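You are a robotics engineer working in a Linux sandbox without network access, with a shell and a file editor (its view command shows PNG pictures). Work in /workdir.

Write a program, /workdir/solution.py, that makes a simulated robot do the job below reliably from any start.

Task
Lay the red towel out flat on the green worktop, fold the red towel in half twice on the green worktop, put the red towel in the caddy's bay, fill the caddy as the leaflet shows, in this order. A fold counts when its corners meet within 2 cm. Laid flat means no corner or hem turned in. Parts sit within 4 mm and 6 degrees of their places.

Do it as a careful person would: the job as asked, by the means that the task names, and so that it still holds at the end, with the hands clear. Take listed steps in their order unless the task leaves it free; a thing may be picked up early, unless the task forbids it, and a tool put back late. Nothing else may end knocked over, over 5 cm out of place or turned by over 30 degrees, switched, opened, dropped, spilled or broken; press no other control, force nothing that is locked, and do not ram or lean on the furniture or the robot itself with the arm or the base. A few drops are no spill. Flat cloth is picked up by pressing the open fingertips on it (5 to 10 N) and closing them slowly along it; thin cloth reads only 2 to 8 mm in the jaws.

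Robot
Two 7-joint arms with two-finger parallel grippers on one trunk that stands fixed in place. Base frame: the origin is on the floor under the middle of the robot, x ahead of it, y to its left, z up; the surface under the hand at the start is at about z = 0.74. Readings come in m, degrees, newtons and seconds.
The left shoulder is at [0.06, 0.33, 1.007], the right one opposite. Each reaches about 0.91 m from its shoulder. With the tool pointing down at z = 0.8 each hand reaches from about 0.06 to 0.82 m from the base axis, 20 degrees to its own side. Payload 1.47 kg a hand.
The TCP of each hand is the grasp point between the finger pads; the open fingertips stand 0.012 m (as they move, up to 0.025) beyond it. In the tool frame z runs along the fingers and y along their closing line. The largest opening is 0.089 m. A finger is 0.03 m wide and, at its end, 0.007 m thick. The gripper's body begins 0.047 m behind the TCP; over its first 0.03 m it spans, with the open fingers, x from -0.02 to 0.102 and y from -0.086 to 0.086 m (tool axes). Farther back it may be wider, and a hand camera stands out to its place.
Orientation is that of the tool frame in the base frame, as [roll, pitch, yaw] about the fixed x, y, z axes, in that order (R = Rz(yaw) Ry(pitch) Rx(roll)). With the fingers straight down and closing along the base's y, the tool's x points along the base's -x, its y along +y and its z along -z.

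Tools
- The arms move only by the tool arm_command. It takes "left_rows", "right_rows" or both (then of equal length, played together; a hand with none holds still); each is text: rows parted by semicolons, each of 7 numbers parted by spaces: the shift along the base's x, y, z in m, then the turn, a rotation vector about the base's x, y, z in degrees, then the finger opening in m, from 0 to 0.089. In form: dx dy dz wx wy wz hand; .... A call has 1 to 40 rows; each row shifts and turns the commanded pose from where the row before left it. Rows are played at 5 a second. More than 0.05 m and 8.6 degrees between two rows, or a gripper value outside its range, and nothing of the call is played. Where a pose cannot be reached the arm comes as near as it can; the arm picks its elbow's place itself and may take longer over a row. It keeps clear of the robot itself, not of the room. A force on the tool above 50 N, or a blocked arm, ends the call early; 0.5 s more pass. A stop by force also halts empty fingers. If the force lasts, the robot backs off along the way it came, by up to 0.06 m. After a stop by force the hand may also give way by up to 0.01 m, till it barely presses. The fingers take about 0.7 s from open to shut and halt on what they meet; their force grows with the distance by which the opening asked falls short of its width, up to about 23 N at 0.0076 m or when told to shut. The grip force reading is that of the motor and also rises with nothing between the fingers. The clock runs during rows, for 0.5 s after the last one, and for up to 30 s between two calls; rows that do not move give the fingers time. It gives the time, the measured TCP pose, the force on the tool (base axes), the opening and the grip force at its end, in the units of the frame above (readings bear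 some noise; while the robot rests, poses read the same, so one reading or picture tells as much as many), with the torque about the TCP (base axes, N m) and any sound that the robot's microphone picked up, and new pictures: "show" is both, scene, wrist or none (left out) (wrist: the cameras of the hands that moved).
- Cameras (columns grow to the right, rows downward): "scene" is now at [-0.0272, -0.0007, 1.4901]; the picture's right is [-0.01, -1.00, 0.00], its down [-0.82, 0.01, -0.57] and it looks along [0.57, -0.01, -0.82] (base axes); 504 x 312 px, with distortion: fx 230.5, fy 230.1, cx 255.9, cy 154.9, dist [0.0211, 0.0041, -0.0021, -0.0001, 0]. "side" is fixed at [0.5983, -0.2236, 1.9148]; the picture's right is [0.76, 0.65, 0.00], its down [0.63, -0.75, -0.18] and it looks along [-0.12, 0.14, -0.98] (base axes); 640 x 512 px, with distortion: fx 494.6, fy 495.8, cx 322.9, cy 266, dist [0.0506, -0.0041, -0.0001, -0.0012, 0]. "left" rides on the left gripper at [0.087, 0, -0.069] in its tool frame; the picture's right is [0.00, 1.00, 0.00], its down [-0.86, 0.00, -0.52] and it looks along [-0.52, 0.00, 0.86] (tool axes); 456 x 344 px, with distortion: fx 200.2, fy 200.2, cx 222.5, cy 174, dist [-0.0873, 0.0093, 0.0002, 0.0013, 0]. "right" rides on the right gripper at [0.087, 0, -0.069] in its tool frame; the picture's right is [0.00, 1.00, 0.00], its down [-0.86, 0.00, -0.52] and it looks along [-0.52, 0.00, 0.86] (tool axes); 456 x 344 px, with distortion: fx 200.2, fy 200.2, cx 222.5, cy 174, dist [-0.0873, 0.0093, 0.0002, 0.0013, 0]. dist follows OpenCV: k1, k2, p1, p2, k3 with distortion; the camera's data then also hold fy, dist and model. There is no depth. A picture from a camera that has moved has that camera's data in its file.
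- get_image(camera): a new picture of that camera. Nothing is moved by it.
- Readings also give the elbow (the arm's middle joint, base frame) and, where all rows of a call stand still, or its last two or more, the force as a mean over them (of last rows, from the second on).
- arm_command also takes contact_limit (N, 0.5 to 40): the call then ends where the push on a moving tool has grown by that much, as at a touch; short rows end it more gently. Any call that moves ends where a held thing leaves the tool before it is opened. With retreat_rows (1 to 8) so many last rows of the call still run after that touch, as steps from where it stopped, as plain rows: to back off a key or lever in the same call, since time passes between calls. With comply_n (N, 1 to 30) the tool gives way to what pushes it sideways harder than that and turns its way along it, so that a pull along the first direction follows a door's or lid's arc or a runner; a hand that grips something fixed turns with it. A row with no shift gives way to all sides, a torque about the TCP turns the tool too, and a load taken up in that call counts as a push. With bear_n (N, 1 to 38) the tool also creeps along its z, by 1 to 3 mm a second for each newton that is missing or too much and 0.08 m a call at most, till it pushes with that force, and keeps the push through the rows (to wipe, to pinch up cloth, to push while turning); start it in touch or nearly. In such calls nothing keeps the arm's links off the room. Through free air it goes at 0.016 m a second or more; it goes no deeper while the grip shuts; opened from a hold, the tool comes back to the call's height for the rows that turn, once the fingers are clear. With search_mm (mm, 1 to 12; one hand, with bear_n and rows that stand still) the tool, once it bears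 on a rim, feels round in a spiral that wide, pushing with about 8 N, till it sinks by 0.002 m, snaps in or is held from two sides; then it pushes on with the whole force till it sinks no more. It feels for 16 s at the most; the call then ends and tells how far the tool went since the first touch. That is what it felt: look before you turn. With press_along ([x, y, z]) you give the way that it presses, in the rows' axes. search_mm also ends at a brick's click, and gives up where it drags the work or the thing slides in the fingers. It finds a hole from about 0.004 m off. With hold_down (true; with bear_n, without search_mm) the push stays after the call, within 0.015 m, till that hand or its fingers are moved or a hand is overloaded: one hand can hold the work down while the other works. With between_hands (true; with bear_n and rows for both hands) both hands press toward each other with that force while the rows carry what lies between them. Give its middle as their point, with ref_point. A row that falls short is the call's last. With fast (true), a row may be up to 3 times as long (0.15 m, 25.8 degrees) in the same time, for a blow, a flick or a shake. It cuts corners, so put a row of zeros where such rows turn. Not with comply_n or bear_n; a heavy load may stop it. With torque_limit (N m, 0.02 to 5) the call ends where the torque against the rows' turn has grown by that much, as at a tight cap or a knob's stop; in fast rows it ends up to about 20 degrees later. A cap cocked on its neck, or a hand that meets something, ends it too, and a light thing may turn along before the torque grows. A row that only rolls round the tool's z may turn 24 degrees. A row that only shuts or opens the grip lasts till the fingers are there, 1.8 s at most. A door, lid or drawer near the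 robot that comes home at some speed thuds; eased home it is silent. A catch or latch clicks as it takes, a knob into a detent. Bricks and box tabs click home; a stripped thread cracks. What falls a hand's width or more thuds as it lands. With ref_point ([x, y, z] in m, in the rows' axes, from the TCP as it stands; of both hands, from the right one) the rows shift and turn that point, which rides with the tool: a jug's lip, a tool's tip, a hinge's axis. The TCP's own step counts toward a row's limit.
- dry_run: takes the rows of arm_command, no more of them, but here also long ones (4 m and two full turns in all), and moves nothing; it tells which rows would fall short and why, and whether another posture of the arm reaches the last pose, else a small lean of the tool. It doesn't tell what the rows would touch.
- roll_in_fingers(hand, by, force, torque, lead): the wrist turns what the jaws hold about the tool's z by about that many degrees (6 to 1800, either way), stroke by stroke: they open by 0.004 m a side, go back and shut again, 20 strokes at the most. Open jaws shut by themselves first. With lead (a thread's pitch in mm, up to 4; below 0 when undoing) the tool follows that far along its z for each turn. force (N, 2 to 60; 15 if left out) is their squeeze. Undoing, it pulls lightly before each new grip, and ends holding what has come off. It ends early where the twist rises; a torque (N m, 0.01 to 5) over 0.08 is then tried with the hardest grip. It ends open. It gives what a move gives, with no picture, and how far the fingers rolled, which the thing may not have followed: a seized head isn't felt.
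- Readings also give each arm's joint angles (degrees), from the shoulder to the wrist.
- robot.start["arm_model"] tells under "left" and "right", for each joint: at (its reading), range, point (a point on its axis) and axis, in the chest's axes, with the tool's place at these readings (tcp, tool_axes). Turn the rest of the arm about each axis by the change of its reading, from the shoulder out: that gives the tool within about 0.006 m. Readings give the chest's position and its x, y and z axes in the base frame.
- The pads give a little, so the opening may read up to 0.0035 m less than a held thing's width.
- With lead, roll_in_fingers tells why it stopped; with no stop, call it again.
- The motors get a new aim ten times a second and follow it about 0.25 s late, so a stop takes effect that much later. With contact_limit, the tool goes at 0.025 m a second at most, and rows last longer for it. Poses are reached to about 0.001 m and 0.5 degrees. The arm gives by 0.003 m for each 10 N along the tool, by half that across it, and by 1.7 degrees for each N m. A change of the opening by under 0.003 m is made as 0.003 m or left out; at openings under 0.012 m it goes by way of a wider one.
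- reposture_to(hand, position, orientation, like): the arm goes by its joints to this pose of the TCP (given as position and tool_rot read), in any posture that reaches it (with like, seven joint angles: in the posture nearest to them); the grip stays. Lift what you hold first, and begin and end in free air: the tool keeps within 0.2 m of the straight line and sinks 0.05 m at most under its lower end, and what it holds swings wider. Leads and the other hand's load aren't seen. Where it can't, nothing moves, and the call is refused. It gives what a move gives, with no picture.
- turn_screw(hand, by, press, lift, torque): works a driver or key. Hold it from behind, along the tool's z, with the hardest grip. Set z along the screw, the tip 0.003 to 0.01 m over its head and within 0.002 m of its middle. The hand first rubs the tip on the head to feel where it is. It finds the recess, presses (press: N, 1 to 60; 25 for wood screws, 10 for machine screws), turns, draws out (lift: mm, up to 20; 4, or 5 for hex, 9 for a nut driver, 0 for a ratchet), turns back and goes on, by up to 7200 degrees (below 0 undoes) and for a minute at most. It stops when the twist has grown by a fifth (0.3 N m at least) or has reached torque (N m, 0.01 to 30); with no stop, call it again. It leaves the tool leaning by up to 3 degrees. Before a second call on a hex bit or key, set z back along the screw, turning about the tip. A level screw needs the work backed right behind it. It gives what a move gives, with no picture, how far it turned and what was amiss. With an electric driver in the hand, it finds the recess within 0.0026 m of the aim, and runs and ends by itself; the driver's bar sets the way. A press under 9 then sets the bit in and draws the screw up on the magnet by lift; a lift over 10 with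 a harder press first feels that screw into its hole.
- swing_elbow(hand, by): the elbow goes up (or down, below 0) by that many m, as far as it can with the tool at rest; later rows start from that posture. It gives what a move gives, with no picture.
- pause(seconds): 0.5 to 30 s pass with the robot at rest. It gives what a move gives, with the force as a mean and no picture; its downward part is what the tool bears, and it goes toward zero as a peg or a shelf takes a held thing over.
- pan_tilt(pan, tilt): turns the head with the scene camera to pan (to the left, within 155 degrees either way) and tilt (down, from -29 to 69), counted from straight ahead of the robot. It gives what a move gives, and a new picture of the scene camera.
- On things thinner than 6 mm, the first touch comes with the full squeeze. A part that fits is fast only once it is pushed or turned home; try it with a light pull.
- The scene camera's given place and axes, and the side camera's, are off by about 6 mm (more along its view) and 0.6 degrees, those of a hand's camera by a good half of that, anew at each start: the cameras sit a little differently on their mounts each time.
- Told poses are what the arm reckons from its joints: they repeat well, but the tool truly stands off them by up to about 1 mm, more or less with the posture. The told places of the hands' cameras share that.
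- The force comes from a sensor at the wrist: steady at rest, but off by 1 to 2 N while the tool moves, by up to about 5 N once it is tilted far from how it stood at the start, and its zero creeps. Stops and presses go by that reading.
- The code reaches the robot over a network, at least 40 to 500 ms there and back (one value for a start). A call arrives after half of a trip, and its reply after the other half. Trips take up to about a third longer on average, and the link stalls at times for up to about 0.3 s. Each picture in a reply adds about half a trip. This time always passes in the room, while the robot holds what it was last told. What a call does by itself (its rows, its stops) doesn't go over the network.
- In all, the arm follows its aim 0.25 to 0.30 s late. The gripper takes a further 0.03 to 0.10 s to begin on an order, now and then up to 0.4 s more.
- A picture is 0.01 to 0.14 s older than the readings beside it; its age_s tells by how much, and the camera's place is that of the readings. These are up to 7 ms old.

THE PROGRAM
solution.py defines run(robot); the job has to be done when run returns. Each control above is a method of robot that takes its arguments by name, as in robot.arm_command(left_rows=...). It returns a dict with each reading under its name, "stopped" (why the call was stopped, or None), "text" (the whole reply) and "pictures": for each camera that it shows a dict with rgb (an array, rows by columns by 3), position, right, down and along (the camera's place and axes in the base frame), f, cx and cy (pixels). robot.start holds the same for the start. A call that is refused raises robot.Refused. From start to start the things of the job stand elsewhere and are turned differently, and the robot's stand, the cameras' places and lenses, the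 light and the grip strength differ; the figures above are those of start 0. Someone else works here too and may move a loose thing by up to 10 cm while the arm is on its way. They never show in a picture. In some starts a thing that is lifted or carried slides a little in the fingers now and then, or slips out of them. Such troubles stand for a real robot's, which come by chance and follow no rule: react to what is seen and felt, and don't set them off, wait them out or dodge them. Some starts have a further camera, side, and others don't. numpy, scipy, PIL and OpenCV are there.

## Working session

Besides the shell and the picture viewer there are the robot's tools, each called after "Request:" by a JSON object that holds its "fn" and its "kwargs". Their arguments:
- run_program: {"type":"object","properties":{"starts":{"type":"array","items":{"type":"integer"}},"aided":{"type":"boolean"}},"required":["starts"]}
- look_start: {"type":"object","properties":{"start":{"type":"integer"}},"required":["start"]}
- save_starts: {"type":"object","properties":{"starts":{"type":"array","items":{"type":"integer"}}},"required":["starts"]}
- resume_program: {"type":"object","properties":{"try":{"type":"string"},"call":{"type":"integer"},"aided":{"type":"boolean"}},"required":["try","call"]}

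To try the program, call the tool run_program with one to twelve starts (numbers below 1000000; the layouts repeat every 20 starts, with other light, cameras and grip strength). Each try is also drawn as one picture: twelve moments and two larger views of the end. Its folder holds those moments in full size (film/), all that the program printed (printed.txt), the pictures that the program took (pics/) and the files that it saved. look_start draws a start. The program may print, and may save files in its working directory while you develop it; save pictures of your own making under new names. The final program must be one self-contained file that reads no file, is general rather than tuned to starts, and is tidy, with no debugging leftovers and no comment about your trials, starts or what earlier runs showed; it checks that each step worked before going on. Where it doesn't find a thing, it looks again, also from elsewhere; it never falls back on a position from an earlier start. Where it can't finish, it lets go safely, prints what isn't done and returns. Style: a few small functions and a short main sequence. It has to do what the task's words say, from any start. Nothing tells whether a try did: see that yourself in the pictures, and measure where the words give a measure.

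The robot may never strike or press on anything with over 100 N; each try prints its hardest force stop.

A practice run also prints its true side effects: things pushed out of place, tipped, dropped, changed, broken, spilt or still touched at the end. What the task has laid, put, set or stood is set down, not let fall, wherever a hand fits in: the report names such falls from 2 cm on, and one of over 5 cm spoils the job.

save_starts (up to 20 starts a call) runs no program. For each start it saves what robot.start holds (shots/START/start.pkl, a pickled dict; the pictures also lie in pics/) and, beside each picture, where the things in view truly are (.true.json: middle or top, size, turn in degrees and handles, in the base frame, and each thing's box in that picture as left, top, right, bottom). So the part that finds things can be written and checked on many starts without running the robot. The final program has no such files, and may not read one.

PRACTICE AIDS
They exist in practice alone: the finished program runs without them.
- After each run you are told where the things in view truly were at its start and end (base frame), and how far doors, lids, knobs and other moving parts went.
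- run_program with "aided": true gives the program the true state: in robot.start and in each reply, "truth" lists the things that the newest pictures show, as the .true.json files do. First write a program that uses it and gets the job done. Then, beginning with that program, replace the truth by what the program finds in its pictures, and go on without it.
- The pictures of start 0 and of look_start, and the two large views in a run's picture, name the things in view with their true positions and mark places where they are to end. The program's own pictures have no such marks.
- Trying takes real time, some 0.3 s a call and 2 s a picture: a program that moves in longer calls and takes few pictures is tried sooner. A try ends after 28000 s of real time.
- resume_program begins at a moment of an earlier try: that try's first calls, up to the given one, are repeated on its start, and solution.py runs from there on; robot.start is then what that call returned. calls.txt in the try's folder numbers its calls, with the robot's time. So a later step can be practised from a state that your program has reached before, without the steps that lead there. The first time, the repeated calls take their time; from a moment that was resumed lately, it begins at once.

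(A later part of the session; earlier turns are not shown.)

```bash
cd /workdir && cat src/g_towel.py
```

```text
# ---------------------------------------------------------------- pinching cloth

TOUCH = TABLE + 0.029
SIDE = {LEFT: 1, RIGHT: -1}
RIDGE = 0.043


def work_corner(scene):
    """The near right corner of the place where the towel is worked on."""
    return np.array([max(scene.room.front + 0.03, 0.27), free_from(scene) + 0.035])


def stand_aside(arms, scene):
    """Take the right hand, low down, out from under the left arm and out of its view."""
    travel(arms, RIGHT, pose((max(scene.room.front + 0.1, 0.35), free_from(scene) - 0.12), 0.87, 0, OPEN), 0.87)


def slide_fingers(arms, hands, openings, force, one_sided):
    """Go through openings with the fingertips pressed on the cloth; one-sided, the right finger stays where it is."""
    rows = {}
    for hand in hands:
        sway, drift = attitude(arms.at(hand)).apply([[0.0006, 0, 0], [0, -0.5 * one_sided, 0]])
        rows[hand] = [[*(drift * change + sway * (-1) ** n), 0, 0, 0, opening]
                      for n, (opening, change) in enumerate(zip(openings, np.diff([openings[0]] + openings)))]
    arms.play(rows, bear_n=force)


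def pinch(arms, grips, force=7, one_sided=False):
    """Set the open fingertips on the cloth and close them along it."""
    arms.move({hand: [changed(grip, (0, 0, 0.025)), grip] for hand, grip in grips.items()})
    wide = next(iter(grips.values()))[6]
    slide_fingers(arms, grips, [wide, *np.arange(wide, 0.0125, -0.007), 0, 0], force, one_sided)


def smooth_out(arms, hands, wide, force=3.5, one_sided=False):
    """Open the fingers on the cloth so that they wipe the pinched ridge flat, and lift them off."""
    slide_fingers(arms, hands, [0, 0, 0, 0.013, *np.linspace(0.02, wide, int(wide / 0.009) + 1)], force, one_sided)
    SNAP(arms, 'opened')  #DEV
    arms.move({hand: [changed(arms.at(hand), (0, 0, 0.06))] for hand in hands}, step=0.03)


def stroke(arms, scene, points, headings):
    """The poses that take the left hand's shut fingertips through these points and turn them so, with the hand best placed."""
    def cost(poses):
        if not all(wrist_allows(LEFT, p) and reachable(LEFT, p) for p in poses):
            return np.inf
        tight = max(0.03 - min(clearance(scene, p) for p in poses), 0)
        return 50 * tight + abs(poses[0][3] - arms.at(LEFT)[3]) / 300 + max(abs(p[3] - azimuth(LEFT, p)) for p in poses) / 200

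    choices = [[over_tips(in_reach(LEFT, pose(xy, TOUCH + 0.005, heading + turn, 0))) for xy, heading in zip(points, headings)]
               for turn in range(-360, 361, 90)]
    return min(choices, key=cost)


def drag(arms, poses):
    """Press the left hand's fingertips on the cloth at the first pose and draw it along through the others."""
    travel(arms, LEFT, changed(poses[0], z=0.81), 0.85)
    arms.move({LEFT: poses[:1]}, 0.02)
    arms.move({LEFT: poses[:1] * 3 + poses}, 0.018, bear_n=5)
    arms.move({LEFT: [changed(arms.at(LEFT), (0, 0, 0.06))]}, 0.03)


def has_cloth(arms, hand):
    return arms.opening[hand] == 0 and arms.width(hand) > 0.0013


def over_tips(p):
    """The pose moved so that its shut fingertips come where its TCP was."""
    return changed(p, -0.02 * attitude(p).apply(UP)[:2])


def holding(hand, xy, z, heading, lean=0):
    """The pose whose shut fingertips are over this place, leant so far to the left of the heading."""
    return over_tips(in_reach(hand, pose(xy, z, heading, 0, lean * unit(heading + 90)), heading if z < TOUCH + 0.01 else None))


def carry(arms, paths, step=0.035, rest=0):
    if arms.move(paths, step, rest) or not all(has_cloth(arms, hand) for hand in paths):
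        raise Failed("the towel slipped")


def look_at_towel(arms, scene, hand, spot, height):
    """The towel's outline, from over this spot or else from higher up over the whole free worktop."""
    for xy, up in ((spot, height), (work_corner(scene) + [0.15, 0.25], 0.55), (work_corner(scene) + [0.15, -0.1], 0.55)):
        try:
            return Cloth(look_from(arms, hand, xy, up), scene)
        except Failed as failure:
            missing = failure
    raise missing


def survey_towel(arms, scene):
    """The towel's outline; if the first view cuts it off, from higher up and over that side."""
    spot = work_corner(scene) + [0.18, 0.27]
    cloth = look_at_towel(arms, scene, LEFT, spot, 0.5)
    if cloth.visible.all():
        return cloth
    return look_at_towel(arms, scene, LEFT, spot + 0.07 * unit(bearing(cloth.edge[~cloth.visible].mean(0) - spot)), 0.56)


def let_everything_go(arms, scene):
    """Lower whatever the hands still hold onto the free worktop, open them and take them away."""
    aloft = [hand for hand in SIDE if has_cloth(arms, hand) and arms.at(hand)[2] > TOUCH + 0.03]
    if aloft:
        middle = np.mean([arms.at(hand)[:2] for hand in aloft], axis=0)
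        corner = work_corner(scene)
        shift = np.array([corner[0] + 0.15, max(middle[1], corner[1] + 0.06)]) - middle
        over = {hand: changed(arms.at(hand), shift, z=max(arms.at(hand)[2], 0.95)) for hand in aloft}
        arms.move({hand: [changed(arms.at(hand), z=p[2]), holding(hand, p, p[2], p[3])] for hand, p in over.items()}, 0.03)
        arms.move({hand: [holding(hand, p, TOUCH + 0.005, p[3])] for hand, p in over.items()}, 0.02, contact_limit=4)
    arms.move({hand: [changed(arms.at(hand), opening=0.07)] for hand in SIDE}, rest=2)
    for hand in sorted(SIDE, key=lambda hand: -arms.at(hand)[2]):
        park(arms, hand)


# ---------------------------------------------------------------- laying the towel flat

def flaw(tip):
    """How unlike a flat corner of the towel a tip of the outline is."""
    return abs(tip.angle - 92) / 50 + 100 * tip.bent + 30 * tip.blunt + 2 * max(tip.askew - 0.38, 0)


def tug(arms, scene, cloth, goal, inward):
    """Draw the towel to a goal by the tip that points most that way; the worktop's friction rolls its folds out."""
    rim = [Tip(xy, bearing(cloth.middle - xy), 180, 0.02, 0.01, 1) for xy in cloth.edge[cloth.visible][::30]]
    for tip in sorted(cloth.tips() + rim, key=lambda tip: flaw(tip) + abs(wrap(bearing(cloth.middle - tip.xy) - inward)) / 30):
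        start = tip.xy + 0.03 * unit(tip.inward)
        turn = np.clip(wrap(inward + wrap(bearing(tip.xy - goal) - inward) / 3 - tip.inward), -80, 80)
        poses = stroke(arms, scene, [start, goal], [tip.inward, tip.inward + turn])
        if start[0] > scene.room.front + 0.015 and length(poses[0][4:6]) < 35 and clearance(scene, poses[0]) > 0.005:
            log('draw', round(flaw(tip), 2), tip)  #DEV
            return drag(arms, poses)
    raise Failed("the towel lies out of reach")


def pull_end(arms, scene, cloth, end, goal):
    """Draw the open towel to a goal by the middle of its right (0) or left (1) end; gives its new outline."""
    heading = cloth.lengthwise()
    start = cloth.sides(heading)[0][end].mean(0) + (0.03, -0.03)[end] * unit(heading)
    drag(arms, stroke(arms, scene, [start, goal], [heading, 90]))
    return survey_towel(arms, scene)


def bring_in(arms, scene, cloth):
    """Draw the open towel to where it lies along the worktop and both hands reach it; gives its new outline."""
    goal = work_corner(scene) + [TOWEL_WIDTH / 2 + 0.035, 0.03]
    for _ in range(3):
        if abs(cloth.lengthwise() - 90) > 25 or cloth.middle[1] < goal[1] + 0.25:
            cloth = pull_end(arms, scene, cloth, 1, np.array([goal[0], min(goal[1] + 0.54, scene.room.left - 0.1)]))
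        cloth = pull_end(arms, scene, cloth, 0, goal)
        if abs(cloth.lengthwise() - 90) < 8 and cloth.edge[:, 0].min() > scene.room.front + 0.012:
            break
    return cloth


def scrape(arms, scene, cloth, place):
    """Draw the towel round till a place on its hem hangs over the worktop's front edge, which opens it, and back."""
    radius, start = max(length(place - cloth.middle) - 0.11, 0.05), bearing(place - cloth.middle) % 360
    hub = np.array([scene.room.front + 0.025 + radius, free_from(scene) + 0.27])
    turns = np.linspace(start, 180, 6)
    points = [middle + radius * unit(turn) for middle, turn in zip(np.linspace(cloth.middle, hub, 6), turns)]
    log('scrape', place, start)  #DEV
    drag(arms, stroke(arms, scene, points + [points[-1] + [0.16, 0]], [*turns, 180]))


def square_up(arms, scene, cloth):
    """Pull a little at the flat towel's corners till it has just the slight skew that folding takes out; gives its new outline."""
    for end in (1, -1, 1, -1):
        skew = cloth.skew() - 0.004
        log('skew', round(skew * 1000 + 4, 1))  #DEV
        if abs(skew) < 0.0045:
            break
        outward = end * turned([TOWEL_LENGTH, np.copysign(TOWEL_WIDTH, skew)], cloth.lengthwise())
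        start = cloth.middle + 0.43 * outward
        drag(arms, stroke(arms, scene, [start, start + (abs(skew) + 0.005) * outward / length(outward)], [bearing(outward)] * 2))
        cloth = survey_towel(arms, scene)
    return cloth


def lay_flat(arms, scene):
    """Tug the towel toward each corner of the free worktop in turn, and open its hems, till it lies flat; gives its outline."""
    room = scene.room
    near, far = max(room.front + 0.07, 0.27), min(room.front + 0.4, 0.71)
    right = free_from(scene) + 0.04
    left = min(room.left - 0.1, right + 0.62)
    goals = [((near, right), 55), ((far, left), -125), ((far, right + 0.02), 125), ((near, left), -55)]
    stand_aside(arms, scene)
    cloth, allowed = survey_towel(arms, scene), 0.0075
    for goal, inward in goals * 4:
        if cloth.is_open():
            cloth = bring_in(arms, scene, cloth)
            log('laid')  #DEV
        if not cloth.is_open():
            tug(arms, scene, cloth, np.array(goal), inward)
        elif (place := cloth.turned_in(allowed)) is None:
            return square_up(arms, scene, cloth)
        else:
            scrape(arms, scene, cloth, place)
            allowed = min(allowed + 0.0015, 0.0105)
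        cloth = survey_towel(arms, scene)
    raise Failed("the towel did not come to lie flat")


# ---------------------------------------------------------------- folding

def fingertips(p):
    return p[:3] + 0.025 * attitude(p).apply(UP)


def tipped(point, heading, opening=0, lean=(0, 0)):
    """The pose whose fingertips are at this point."""
    p = pose(point, point[2], heading, opening, lean)
    return changed(p, p[:3] - fingertips(p))


def backed(p, by):
    return changed(p, -by * attitude(p).apply(UP))


def on_line(middle, z, heading, span):
    """The poses of both hands on the ends of a line, cameras facing apart."""
    ends = {hand: middle + side * unit(heading) * span / 2 for hand, side in SIDE.items()}
    return {hand: holding(hand, end, z, turnable(hand, end, heading + 90 - SIDE[hand] * 90)) for hand, end in ends.items()}


def pinch_ridge(arms, cloth, grips):
    """Pinch the cloth with both hands at these poses, set right by a close look."""
    for hand, z in ((LEFT, 0.92), (RIGHT, 0.83)):
        travel(arms, hand, changed(grips[hand], z=z), 0.86)
    arms.move({hand: [changed(grip, z=0.83)] for hand, grip in grips.items()})
    grips = {hand: changed(grip, cloth.drift(arms.look(hand), grip[:2]), opening=RIDGE) for hand, grip in grips.items()}
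    if np.isnan(list(grips.values())).any():
        raise Failed("the towel has been moved")
    log('aim', [np.round(g[:2]*1000,1).tolist() for g in grips.values()])  #DEV
    for aside, thickest in ((0, 0.0052), (0.003, 0.0052), (-0.003, 0.014)):
        pinch(arms, {hand: changed(grip, aside * unit(grip[3] + 90)) for hand, grip in grips.items()})
        log('pinched', [arms.width(h) for h in grips]); [arms.look(h) for h in grips]  #DEV
        grips = {hand: grip for hand, grip in grips.items() if not 0.0013 < arms.width(hand) < thickest}
        if not grips:
            return
        smooth_out(arms, grips, RIDGE)
    raise Failed("the fold line could not be pinched")


def fold_lengthwise(arms, scene, flat):
    """Lift the towel by its long middle line, so that the halves hang together, and draw them out as a strip."""
    ends = flat.halving_line(90, 0.016)
    span, heading = length(ends[1] - ends[0]), bearing(ends[1] - ends[0])
    pinch_ridge(arms, flat, on_line(ends.mean(0), TOUCH + 0.002, heading, span))
    hang_at, half = work_corner(scene) + [0.235, TOWEL_LENGTH / 2], TOWEL_WIDTH / 2
    path = (0, half + 0.006), (0.005, half - 0.023), (0.1, half - 0.055), (half + 0.045, 0.021), (half + 0.08, 0.003)
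    legs = [on_line(ends.mean(0), 0.83, heading, span)] + [on_line(hang_at - [back, 0], TOUCH + up, 90, span) for back, up in path]
    carry(arms, {hand: [leg[hand] for leg in legs[:2]] for hand in SIDE}, 0.03, 3)
    carry(arms, {hand: [leg[hand] for leg in legs[2:]] for hand in SIDE}, 0.025)
    arms.move({LEFT: [changed(legs[-1][LEFT], (-0.016, 0), opening=0.031)]}, 0.006, 1)
    arms.move({LEFT: [changed(arms.at(LEFT), (-0.01, 0), z=0.92)]}, 0.025)
    SNAP(arms, 'doubled')  #DEV


def hand_over(arms):
    """Let the left hand take the fold beside the right one and raise the strip's end; gives the point that the right one held."""
    corner = np.append(fingertips(arms.at(RIGHT))[:2] + [0.04, 0], TABLE + 0.075)
    carry(arms, {RIGHT: [tipped(corner, -90)]}, 0.02)
    astride = tipped(corner + [0, 0.036, -0.035], 90, 0.07, (0, -45))
    travel(arms, LEFT, backed(astride, 0.09), 0.9)
    arms.move({LEFT: [astride]}, 0.02)
    carry(arms, {LEFT: [changed(astride, opening=0.03), changed(astride, opening=0)]}, rest=2)
    arms.move({RIGHT: [tipped(corner, -90, 0.025)]}, rest=1)
    arms.move({RIGHT: [tipped(corner + [0, -0.05, 0.03], -90, 0.025)]}, 0.025)
    rise = np.array([0.03, 0, 0.137])
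    carry(arms, {LEFT: [changed(astride, rise, opening=0)]}, 0.025)
    return corner + rise


def take_end(arms, corner):
    """Gather both layers of the hanging end in the right hand, stroke them toward their corners and take them over."""
    def jaws(lower, deeper, aside, opening):
        level = tipped(corner + [-aside, 0.012, -0.057], -90, opening, (0, 70))
        return changed(level, attitude(level).apply([lower, 0, deeper]))

    arms.move({RIGHT: [jaws(0.008, -0.09, 0.016, OPEN)]}, rest=2)
    arms.move({RIGHT: [jaws(0.008, 0.022, 0.016, OPEN)]}, 0.02)
    log('take1'); arms.look(RIGHT)  #DEV
    arms.move({RIGHT: [jaws(0.008, 0.022, 0.008, 0.055), jaws(0.008, 0.022, 0, 0.03), jaws(0.008, 0.022, 0, 0.013)]}, rest=2)
    arms.move({RIGHT: [jaws(0.025, 0.003, 0, 0.013)]}, 0.012)
    arms.move({RIGHT: [jaws(0.025, 0.003, 0, 0.013), jaws(0.025, 0.003, 0, 0)]}, 0.012, 2)
    log('pinched', [arms.width(h) for h in SIDE])  #DEV
    if not 0.0013 < arms.width(RIGHT) < 0.006:
        raise Failed("the strip's end was not caught")
    loose = changed(arms.at(LEFT), opening=0.03)
    arms.move({LEFT: [loose]}, rest=1)
    arms.move({LEFT: [backed(loose, 0.09)]}, 0.025)
    arms.look(RIGHT)  #DEV


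def draw_strip(arms, scene):
    """Draw the strip straight, up to the caddy; gives the far corner of its free end and its bearing."""
    park(arms, LEFT)
    x, y, _ = fingertips(arms.at(RIGHT))
    goal = on_caddy(scene.caddy, box(*CADDY_HALF))[:, 1].max() - 0.03
    carry(arms, {RIGHT: [tipped((x, y - 0.03, TABLE + 0.19), -90), tipped((x + 0.025, goal, TABLE + 0.17), 0)]}, 0.025)
    strip = look_at_towel(arms, scene, LEFT, (x + 0.02, goal + 0.29), 0.3)
    park(arms, LEFT)
    return strip.far_left(90)


def fold_over(arms, corner, heading, margins):
    """Turn the held end over onto the free one, again till the stripes show that they meet, and let go."""
    def at(across, along, z):
        return tipped(np.append(corner + turned([across, along], heading + 90), TABLE + z), heading - 90)

    hold, half = np.array([0.052, 0.06]), TOWEL_LENGTH / 2 - 0.005
    for attempt in range(3):
        across, reach = hold[0], half - hold[1]
        back = [at(across, half - 0.75 * reach, 0.55 * reach), at(across, half - 0.2 * reach, 0.95 * reach), at(across, half + 0.04, 0.9 * reach)]
        arc = [at(across, half - ahead * reach, up * reach) for ahead, up in ((0, 1.1), (0.63, 0.8), (0.88, 0.45), (0.95, 0.2))]
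        carry(arms, {RIGHT: (back if attempt else []) + arc + [at(*hold, 0.016)]}, 0.02, 1)
        beyond = overhang(arms.look(RIGHT), corner, heading + 90, margins)
        log('landing', hold * 1000, beyond * 1000)  #DEV
        if (abs(beyond + [0.006, 0.004]) < [0.014, 0.017]).all():
            break
        hold += (beyond + [0.006, 0.004]) * [1, 0.6]
    here, way = arms.at(RIGHT), unit(heading)
    arms.move({RIGHT: [changed(here, 0.008 * way, opening=0.02)]}, rest=2)
    arms.move({RIGHT: [changed(here, 0.045 * way, z=here[2] + up, opening=0.02) for up in (0, 0.03)]}, 0.012)
    SNAP(arms, 'released')  #DEV
    arms.move({RIGHT: [at(0.018, 0.085, 0.045), at(0.018, 0.085, 0.012), at(0.018, 0.07, 0.009), at(0.012, 0.012, 0.009)]}, 0.015)
    arms.play({RIGHT: [[0] * 7] * 4}, bear_n=3)
    arms.move({RIGHT: [at(0.012, 0.012, 0.08)]}, 0.025)


def fold_twice(arms, scene, flat):
    """Fold the flat towel along its length and then across it; gives the place of the stack."""
    fold_lengthwise(arms, scene, flat)
    take_end(arms, hand_over(arms))
    corner, heading = draw_strip(arms, scene)
    log('corner', corner * 1000, heading, flat.margins() * 1000)  #DEV
    fold_over(arms, corner, heading, flat.margins())
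    return corner + turned([0.075, 0.1], heading + 90)


# ---------------------------------------------------------------- stowing

def look_at_stack(arms, scene, spot):
    """The outline of the twice folded towel, which is only this small if its layers cover each other."""
    stack = look_at_towel(arms, scene, RIGHT, spot, 0.27)
    size = np.ptp(stack.frame(0)[1], axis=0)
    log('stack', size * 1000)  #DEV
    if (abs(size - [TOWEL_WIDTH / 2, TOWEL_LENGTH / 2]) > [0.018, 0.012]).any():
        raise Failed("the towel's corners do not meet")
    return stack


def raise_end(arms, corner, heading):
    """Raise the pinched end of the stack; if a layer stays behind, lower it again. Tells whether it is up."""
    low = arms.at(RIGHT)
    arms.move({RIGHT: [changed(low, (0, 0, 0.03))]}, 0.015)
    carry(arms, {RIGHT: [in_reach(RIGHT, changed(low, (0, 0, 0.1)), heading)]}, 0.02, 2)
    plan = Plan(arms.look(RIGHT), corner - 0.2, corner + 0.2, step=0.002)
    under = (abs(turned(plan.xy - corner, -heading - 90) - [0.055, 0.0]) < [0.045, 0.02]).all(-1)
    log('left behind', np.mean(plan.red[under] > 0.45).round(2))  #DEV
    SNAP(arms, 'raised')  #DEV
    if np.mean(plan.red[under] > 0.45) < 0.45:
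        return True
    arms.move({RIGHT: [changed(low, (*0.04 * unit(heading), 0.003))]}, 0.015)
    return False


def take_stack(arms, scene, spot):
    """Pinch up the stack's end against a finger that stands by its corners, so that these are clamped too, and raise it."""
    for inset in (0.005, 0.008, 0.003, 0.005):
        stack = look_at_stack(arms, scene, spot)
        spot, (corner, heading) = stack.middle, stack.far_left(stack.frame(90)[0])
        grip = pose(corner + turned([inset + 0.0435, 0.024], heading + 90), TOUCH + 0.002, heading, 0.087)
        travel(arms, RIGHT, changed(grip, z=0.83), 0.86)
        drift = stack.drift(arms.look(RIGHT), grip[:2])
        if not length(drift) < 0.008:
            continue
        pinch(arms, {RIGHT: grip}, 18, one_sided=True)
        log('pinched', [arms.width(RIGHT)]); SNAP(arms, 'shut')  #DEV
        if 0.0048 < arms.width(RIGHT) < 0.018 and raise_end(arms, corner, heading):
            return
        smooth_out(arms, [RIGHT], 0.08, 4, one_sided=True)
    raise Failed("the folded towel could not be picked up")


def lay_in_bay(arms, scene):
    """Draw the held stack in over the caddy's rim, set its end down and wipe it flat."""
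    def over_bay(ahead, aside, up, lean):
        tips = np.append(on_caddy(scene.caddy, BAY) + turned([ahead, -aside], way), HOLE_FLOOR + up)
        return in_reach(RIGHT, tipped(tips, way, 0, lean * unit(way)), way)

    way, here = -45 + wrap(scene.caddy[2] + 135, 180), arms.at(RIGHT)
    carry(arms, {RIGHT: [in_reach(RIGHT, changed(here, z=1.0, lean=20 * unit(here[3])), here[3]), over_bay(-0.09, 0.02, 0.26, 30)]}, 0.03, 2)
    SNAP(arms, 'hanging')  #DEV
    path = (-0.09, 0.02, 0.18, 30), (0, 0.025, 0.09, 25), (0.06, 0.06, 0.04, 20), (0.08, 0.062, 0.012, 8), (0.08, 0.052, 0.007, 8)
    carry(arms, {RIGHT: [over_bay(*leg) for leg in path]}, 0.015)
    SNAP(arms, 'in bay')  #DEV
    smooth_out(arms, [RIGHT], 0.08, 4, one_sided=True)


def towel_in_bay(arms, scene):
    """The points of the red patch that lies most in the bay, if there is one, and which of them are in the bay."""
    middle = on_caddy(scene.caddy, BAY)
    plan = Plan(look_from(arms, RIGHT, middle + [0.02, 0], 0.34), middle - 0.25, middle + 0.25, RIM - 0.015, 0.002)
    in_bay = (abs(turned(plan.xy - middle, -scene.caddy[2])) < BAY_HALF + 0.006).all(-1)
    patches = blobs(ndimage.binary_closing(ndimage.binary_opening(plan.red > 0.7), iterations=4), 500)
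    patch = max((p for p in patches if (p & in_bay).sum() > 300), key=lambda p: (p & in_bay).sum(), default=in_bay & False)
    log('bay', patch.sum(), (patch & ~in_bay).sum())  #DEV
    return plan.xy[patch], in_bay[patch]


def stow(arms, scene, spot):
    """Put the folded towel that lies round a spot in the caddy's bay."""
    scene = scene._replace(caddy=locate_caddy(arms, scene.room))
    take_stack(arms, scene, spot)
    lay_in_bay(arms, scene)
    _, inside = towel_in_bay(arms, scene)
    log('stowed')  #DEV
    if inside.sum() < 3000 or (~inside).sum() > 100:
        raise Failed("the towel did not come to lie in the bay")


def put_towel_away(arms, scene):
    """Lay the towel flat and fold it twice, from the beginning again if a step does not work out, and stow it."""
    for _ in range(3):
        flat = lay_flat(arms, scene)
        try:
            spot = fold_twice(arms, scene, flat)
        except Failed as failure:
            print(f"Starting over with the towel, since {failure}.")
            log('FAILED', failure); SNAP(arms, 'failed')  #DEV
            let_everything_go(arms, scene)
        else:
            return stow(arms, scene, spot)
    raise Failed("the towel could not be folded")
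```

```bash
cd /workdir && diff dev/g_towel_065.py src/g_towel.py; cat dev/mk.sh; cat dev/m9.py; cat src/z_main.py; wc -l src/*
```

```text
237c237
<     for aside, thickest in ((0, 0.0042), (0.003, 0.0042), (-0.003, 0.009)):
---
>     for aside, thickest in ((0, 0.0052), (0.003, 0.0052), (-0.003, 0.014)):
284d283
<     log('take0'); arms.look(RIGHT)  #DEV
288d286
<     log('take2'); arms.look(RIGHT)  #DEV
308c306
<     return strip.far_left()
---
>     return strip.far_left(90)
331c329
<     arms.move({RIGHT: [at(0.018, 0.05, 0.045), at(0.018, 0.05, 0.015), at(0.012, 0.012, 0.012)]}, 0.015)
---
>     arms.move({RIGHT: [at(0.018, 0.085, 0.045), at(0.018, 0.085, 0.012), at(0.018, 0.07, 0.009), at(0.012, 0.012, 0.009)]}, 0.015)
367c365
<     if np.mean(plan.red[under] > 0.45) < 0.3:
---
>     if np.mean(plan.red[under] > 0.45) < 0.45:
375c373
<     for inset in (0.006, 0.003, 0.008, 0.005):
---
>     for inset in (0.005, 0.008, 0.003, 0.005):
377,378c375,376
<         spot, (corner, heading) = stack.middle, stack.far_left()
<         grip = pose(corner + turned([inset + 0.038, 0.024], heading + 90), TOUCH + 0.002, heading, 0.076)
---
>         spot, (corner, heading) = stack.middle, stack.far_left(stack.frame(90)[0])
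>         grip = pose(corner + turned([inset + 0.0435, 0.024], heading + 90), TOUCH + 0.002, heading, 0.087)
385c383
<         if 0.0065 < arms.width(RIGHT) < 0.018 and raise_end(arms, corner, heading):
---
>         if 0.0048 < arms.width(RIGHT) < 0.018 and raise_end(arms, corner, heading):
387c385
<         smooth_out(arms, [RIGHT], 0.088, 4, one_sided=True)
---
>         smooth_out(arms, [RIGHT], 0.08, 4, one_sided=True)
393c391
<     def over_bay(ahead, aside, up, lean, roll=0):
---
>     def over_bay(ahead, aside, up, lean):
395c393
<         return in_reach(RIGHT, tipped(tips, way, 0, turned([lean, -roll], way)), way)
---
>         return in_reach(RIGHT, tipped(tips, way, 0, lean * unit(way)), way)
400c398
<     path = (-0.09, 0.02, 0.18, 30), (0, 0.025, 0.09, 25, ROLL / 2), (0.06, 0.06, 0.04, 20, ROLL), (0.08, 0.058, 0.012, 8, ROLL), (0.08, 0.048, 0.007, 8)
---
>     path = (-0.09, 0.02, 0.18, 30), (0, 0.025, 0.09, 25), (0.06, 0.06, 0.04, 20), (0.08, 0.062, 0.012, 8), (0.08, 0.052, 0.007, 8)
403c401
<     smooth_out(arms, [RIGHT], 0.068, 4, one_sided=True)
---
>     smooth_out(arms, [RIGHT], 0.08, 4, one_sided=True)
# mk.sh main.py : dev build;  mk.sh : final build
cd /workdir
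if [ -n "$1" ]; then cat src/[a-y]_*.py $1 > solution.py; else cat src/[a-z]_*.py | grep -v '#DEV' > solution.py; fi
python3 -m py_compile solution.py && wc -l solution.py
def run(robot):
    arms=Arms(robot); scene=get_ready(arms)
    try:
        flat=lay_flat(arms,scene); stow(arms,scene,fold_twice(arms,scene,flat))
    except Failed as f:
        log('FAILED',f); SNAP(arms,'failed')


# ---------------------------------------------------------------- the job

def run(robot):
    arms, scene = Arms(robot), None
    to_do = ["lay the towel flat, fold it twice and put it in the bay"] + [f"put the {item.name} in its hole" for item in LEAFLET_ORDER]
    try:
        scene = get_ready(arms)
        put_towel_away(arms, scene)
        to_do.pop(0)
        for index in range(len(LEAFLET_ORDER)):
            fill_hole(arms, scene.room, index)
            to_do.pop(0)
        park(arms, RIGHT)
        print("The job is done.")
    except Failed as failure:
        print(f"Stopped, since {failure}. Not done: {'; '.join(to_do) or 'take the hand away'}.")
        if scene:
            with suppress(Failed):
                let_everything_go(arms, scene)
  193 src/a_base.py
  120 src/b_view.py
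   78 src/c_room.py
  132 src/d_items.py
  124 src/e_scene.py
  161 src/f_cloth.py
  438 src/g_towel.py
  194 src/h_fill.py
   21 src/z_main.py
 1461 total
```

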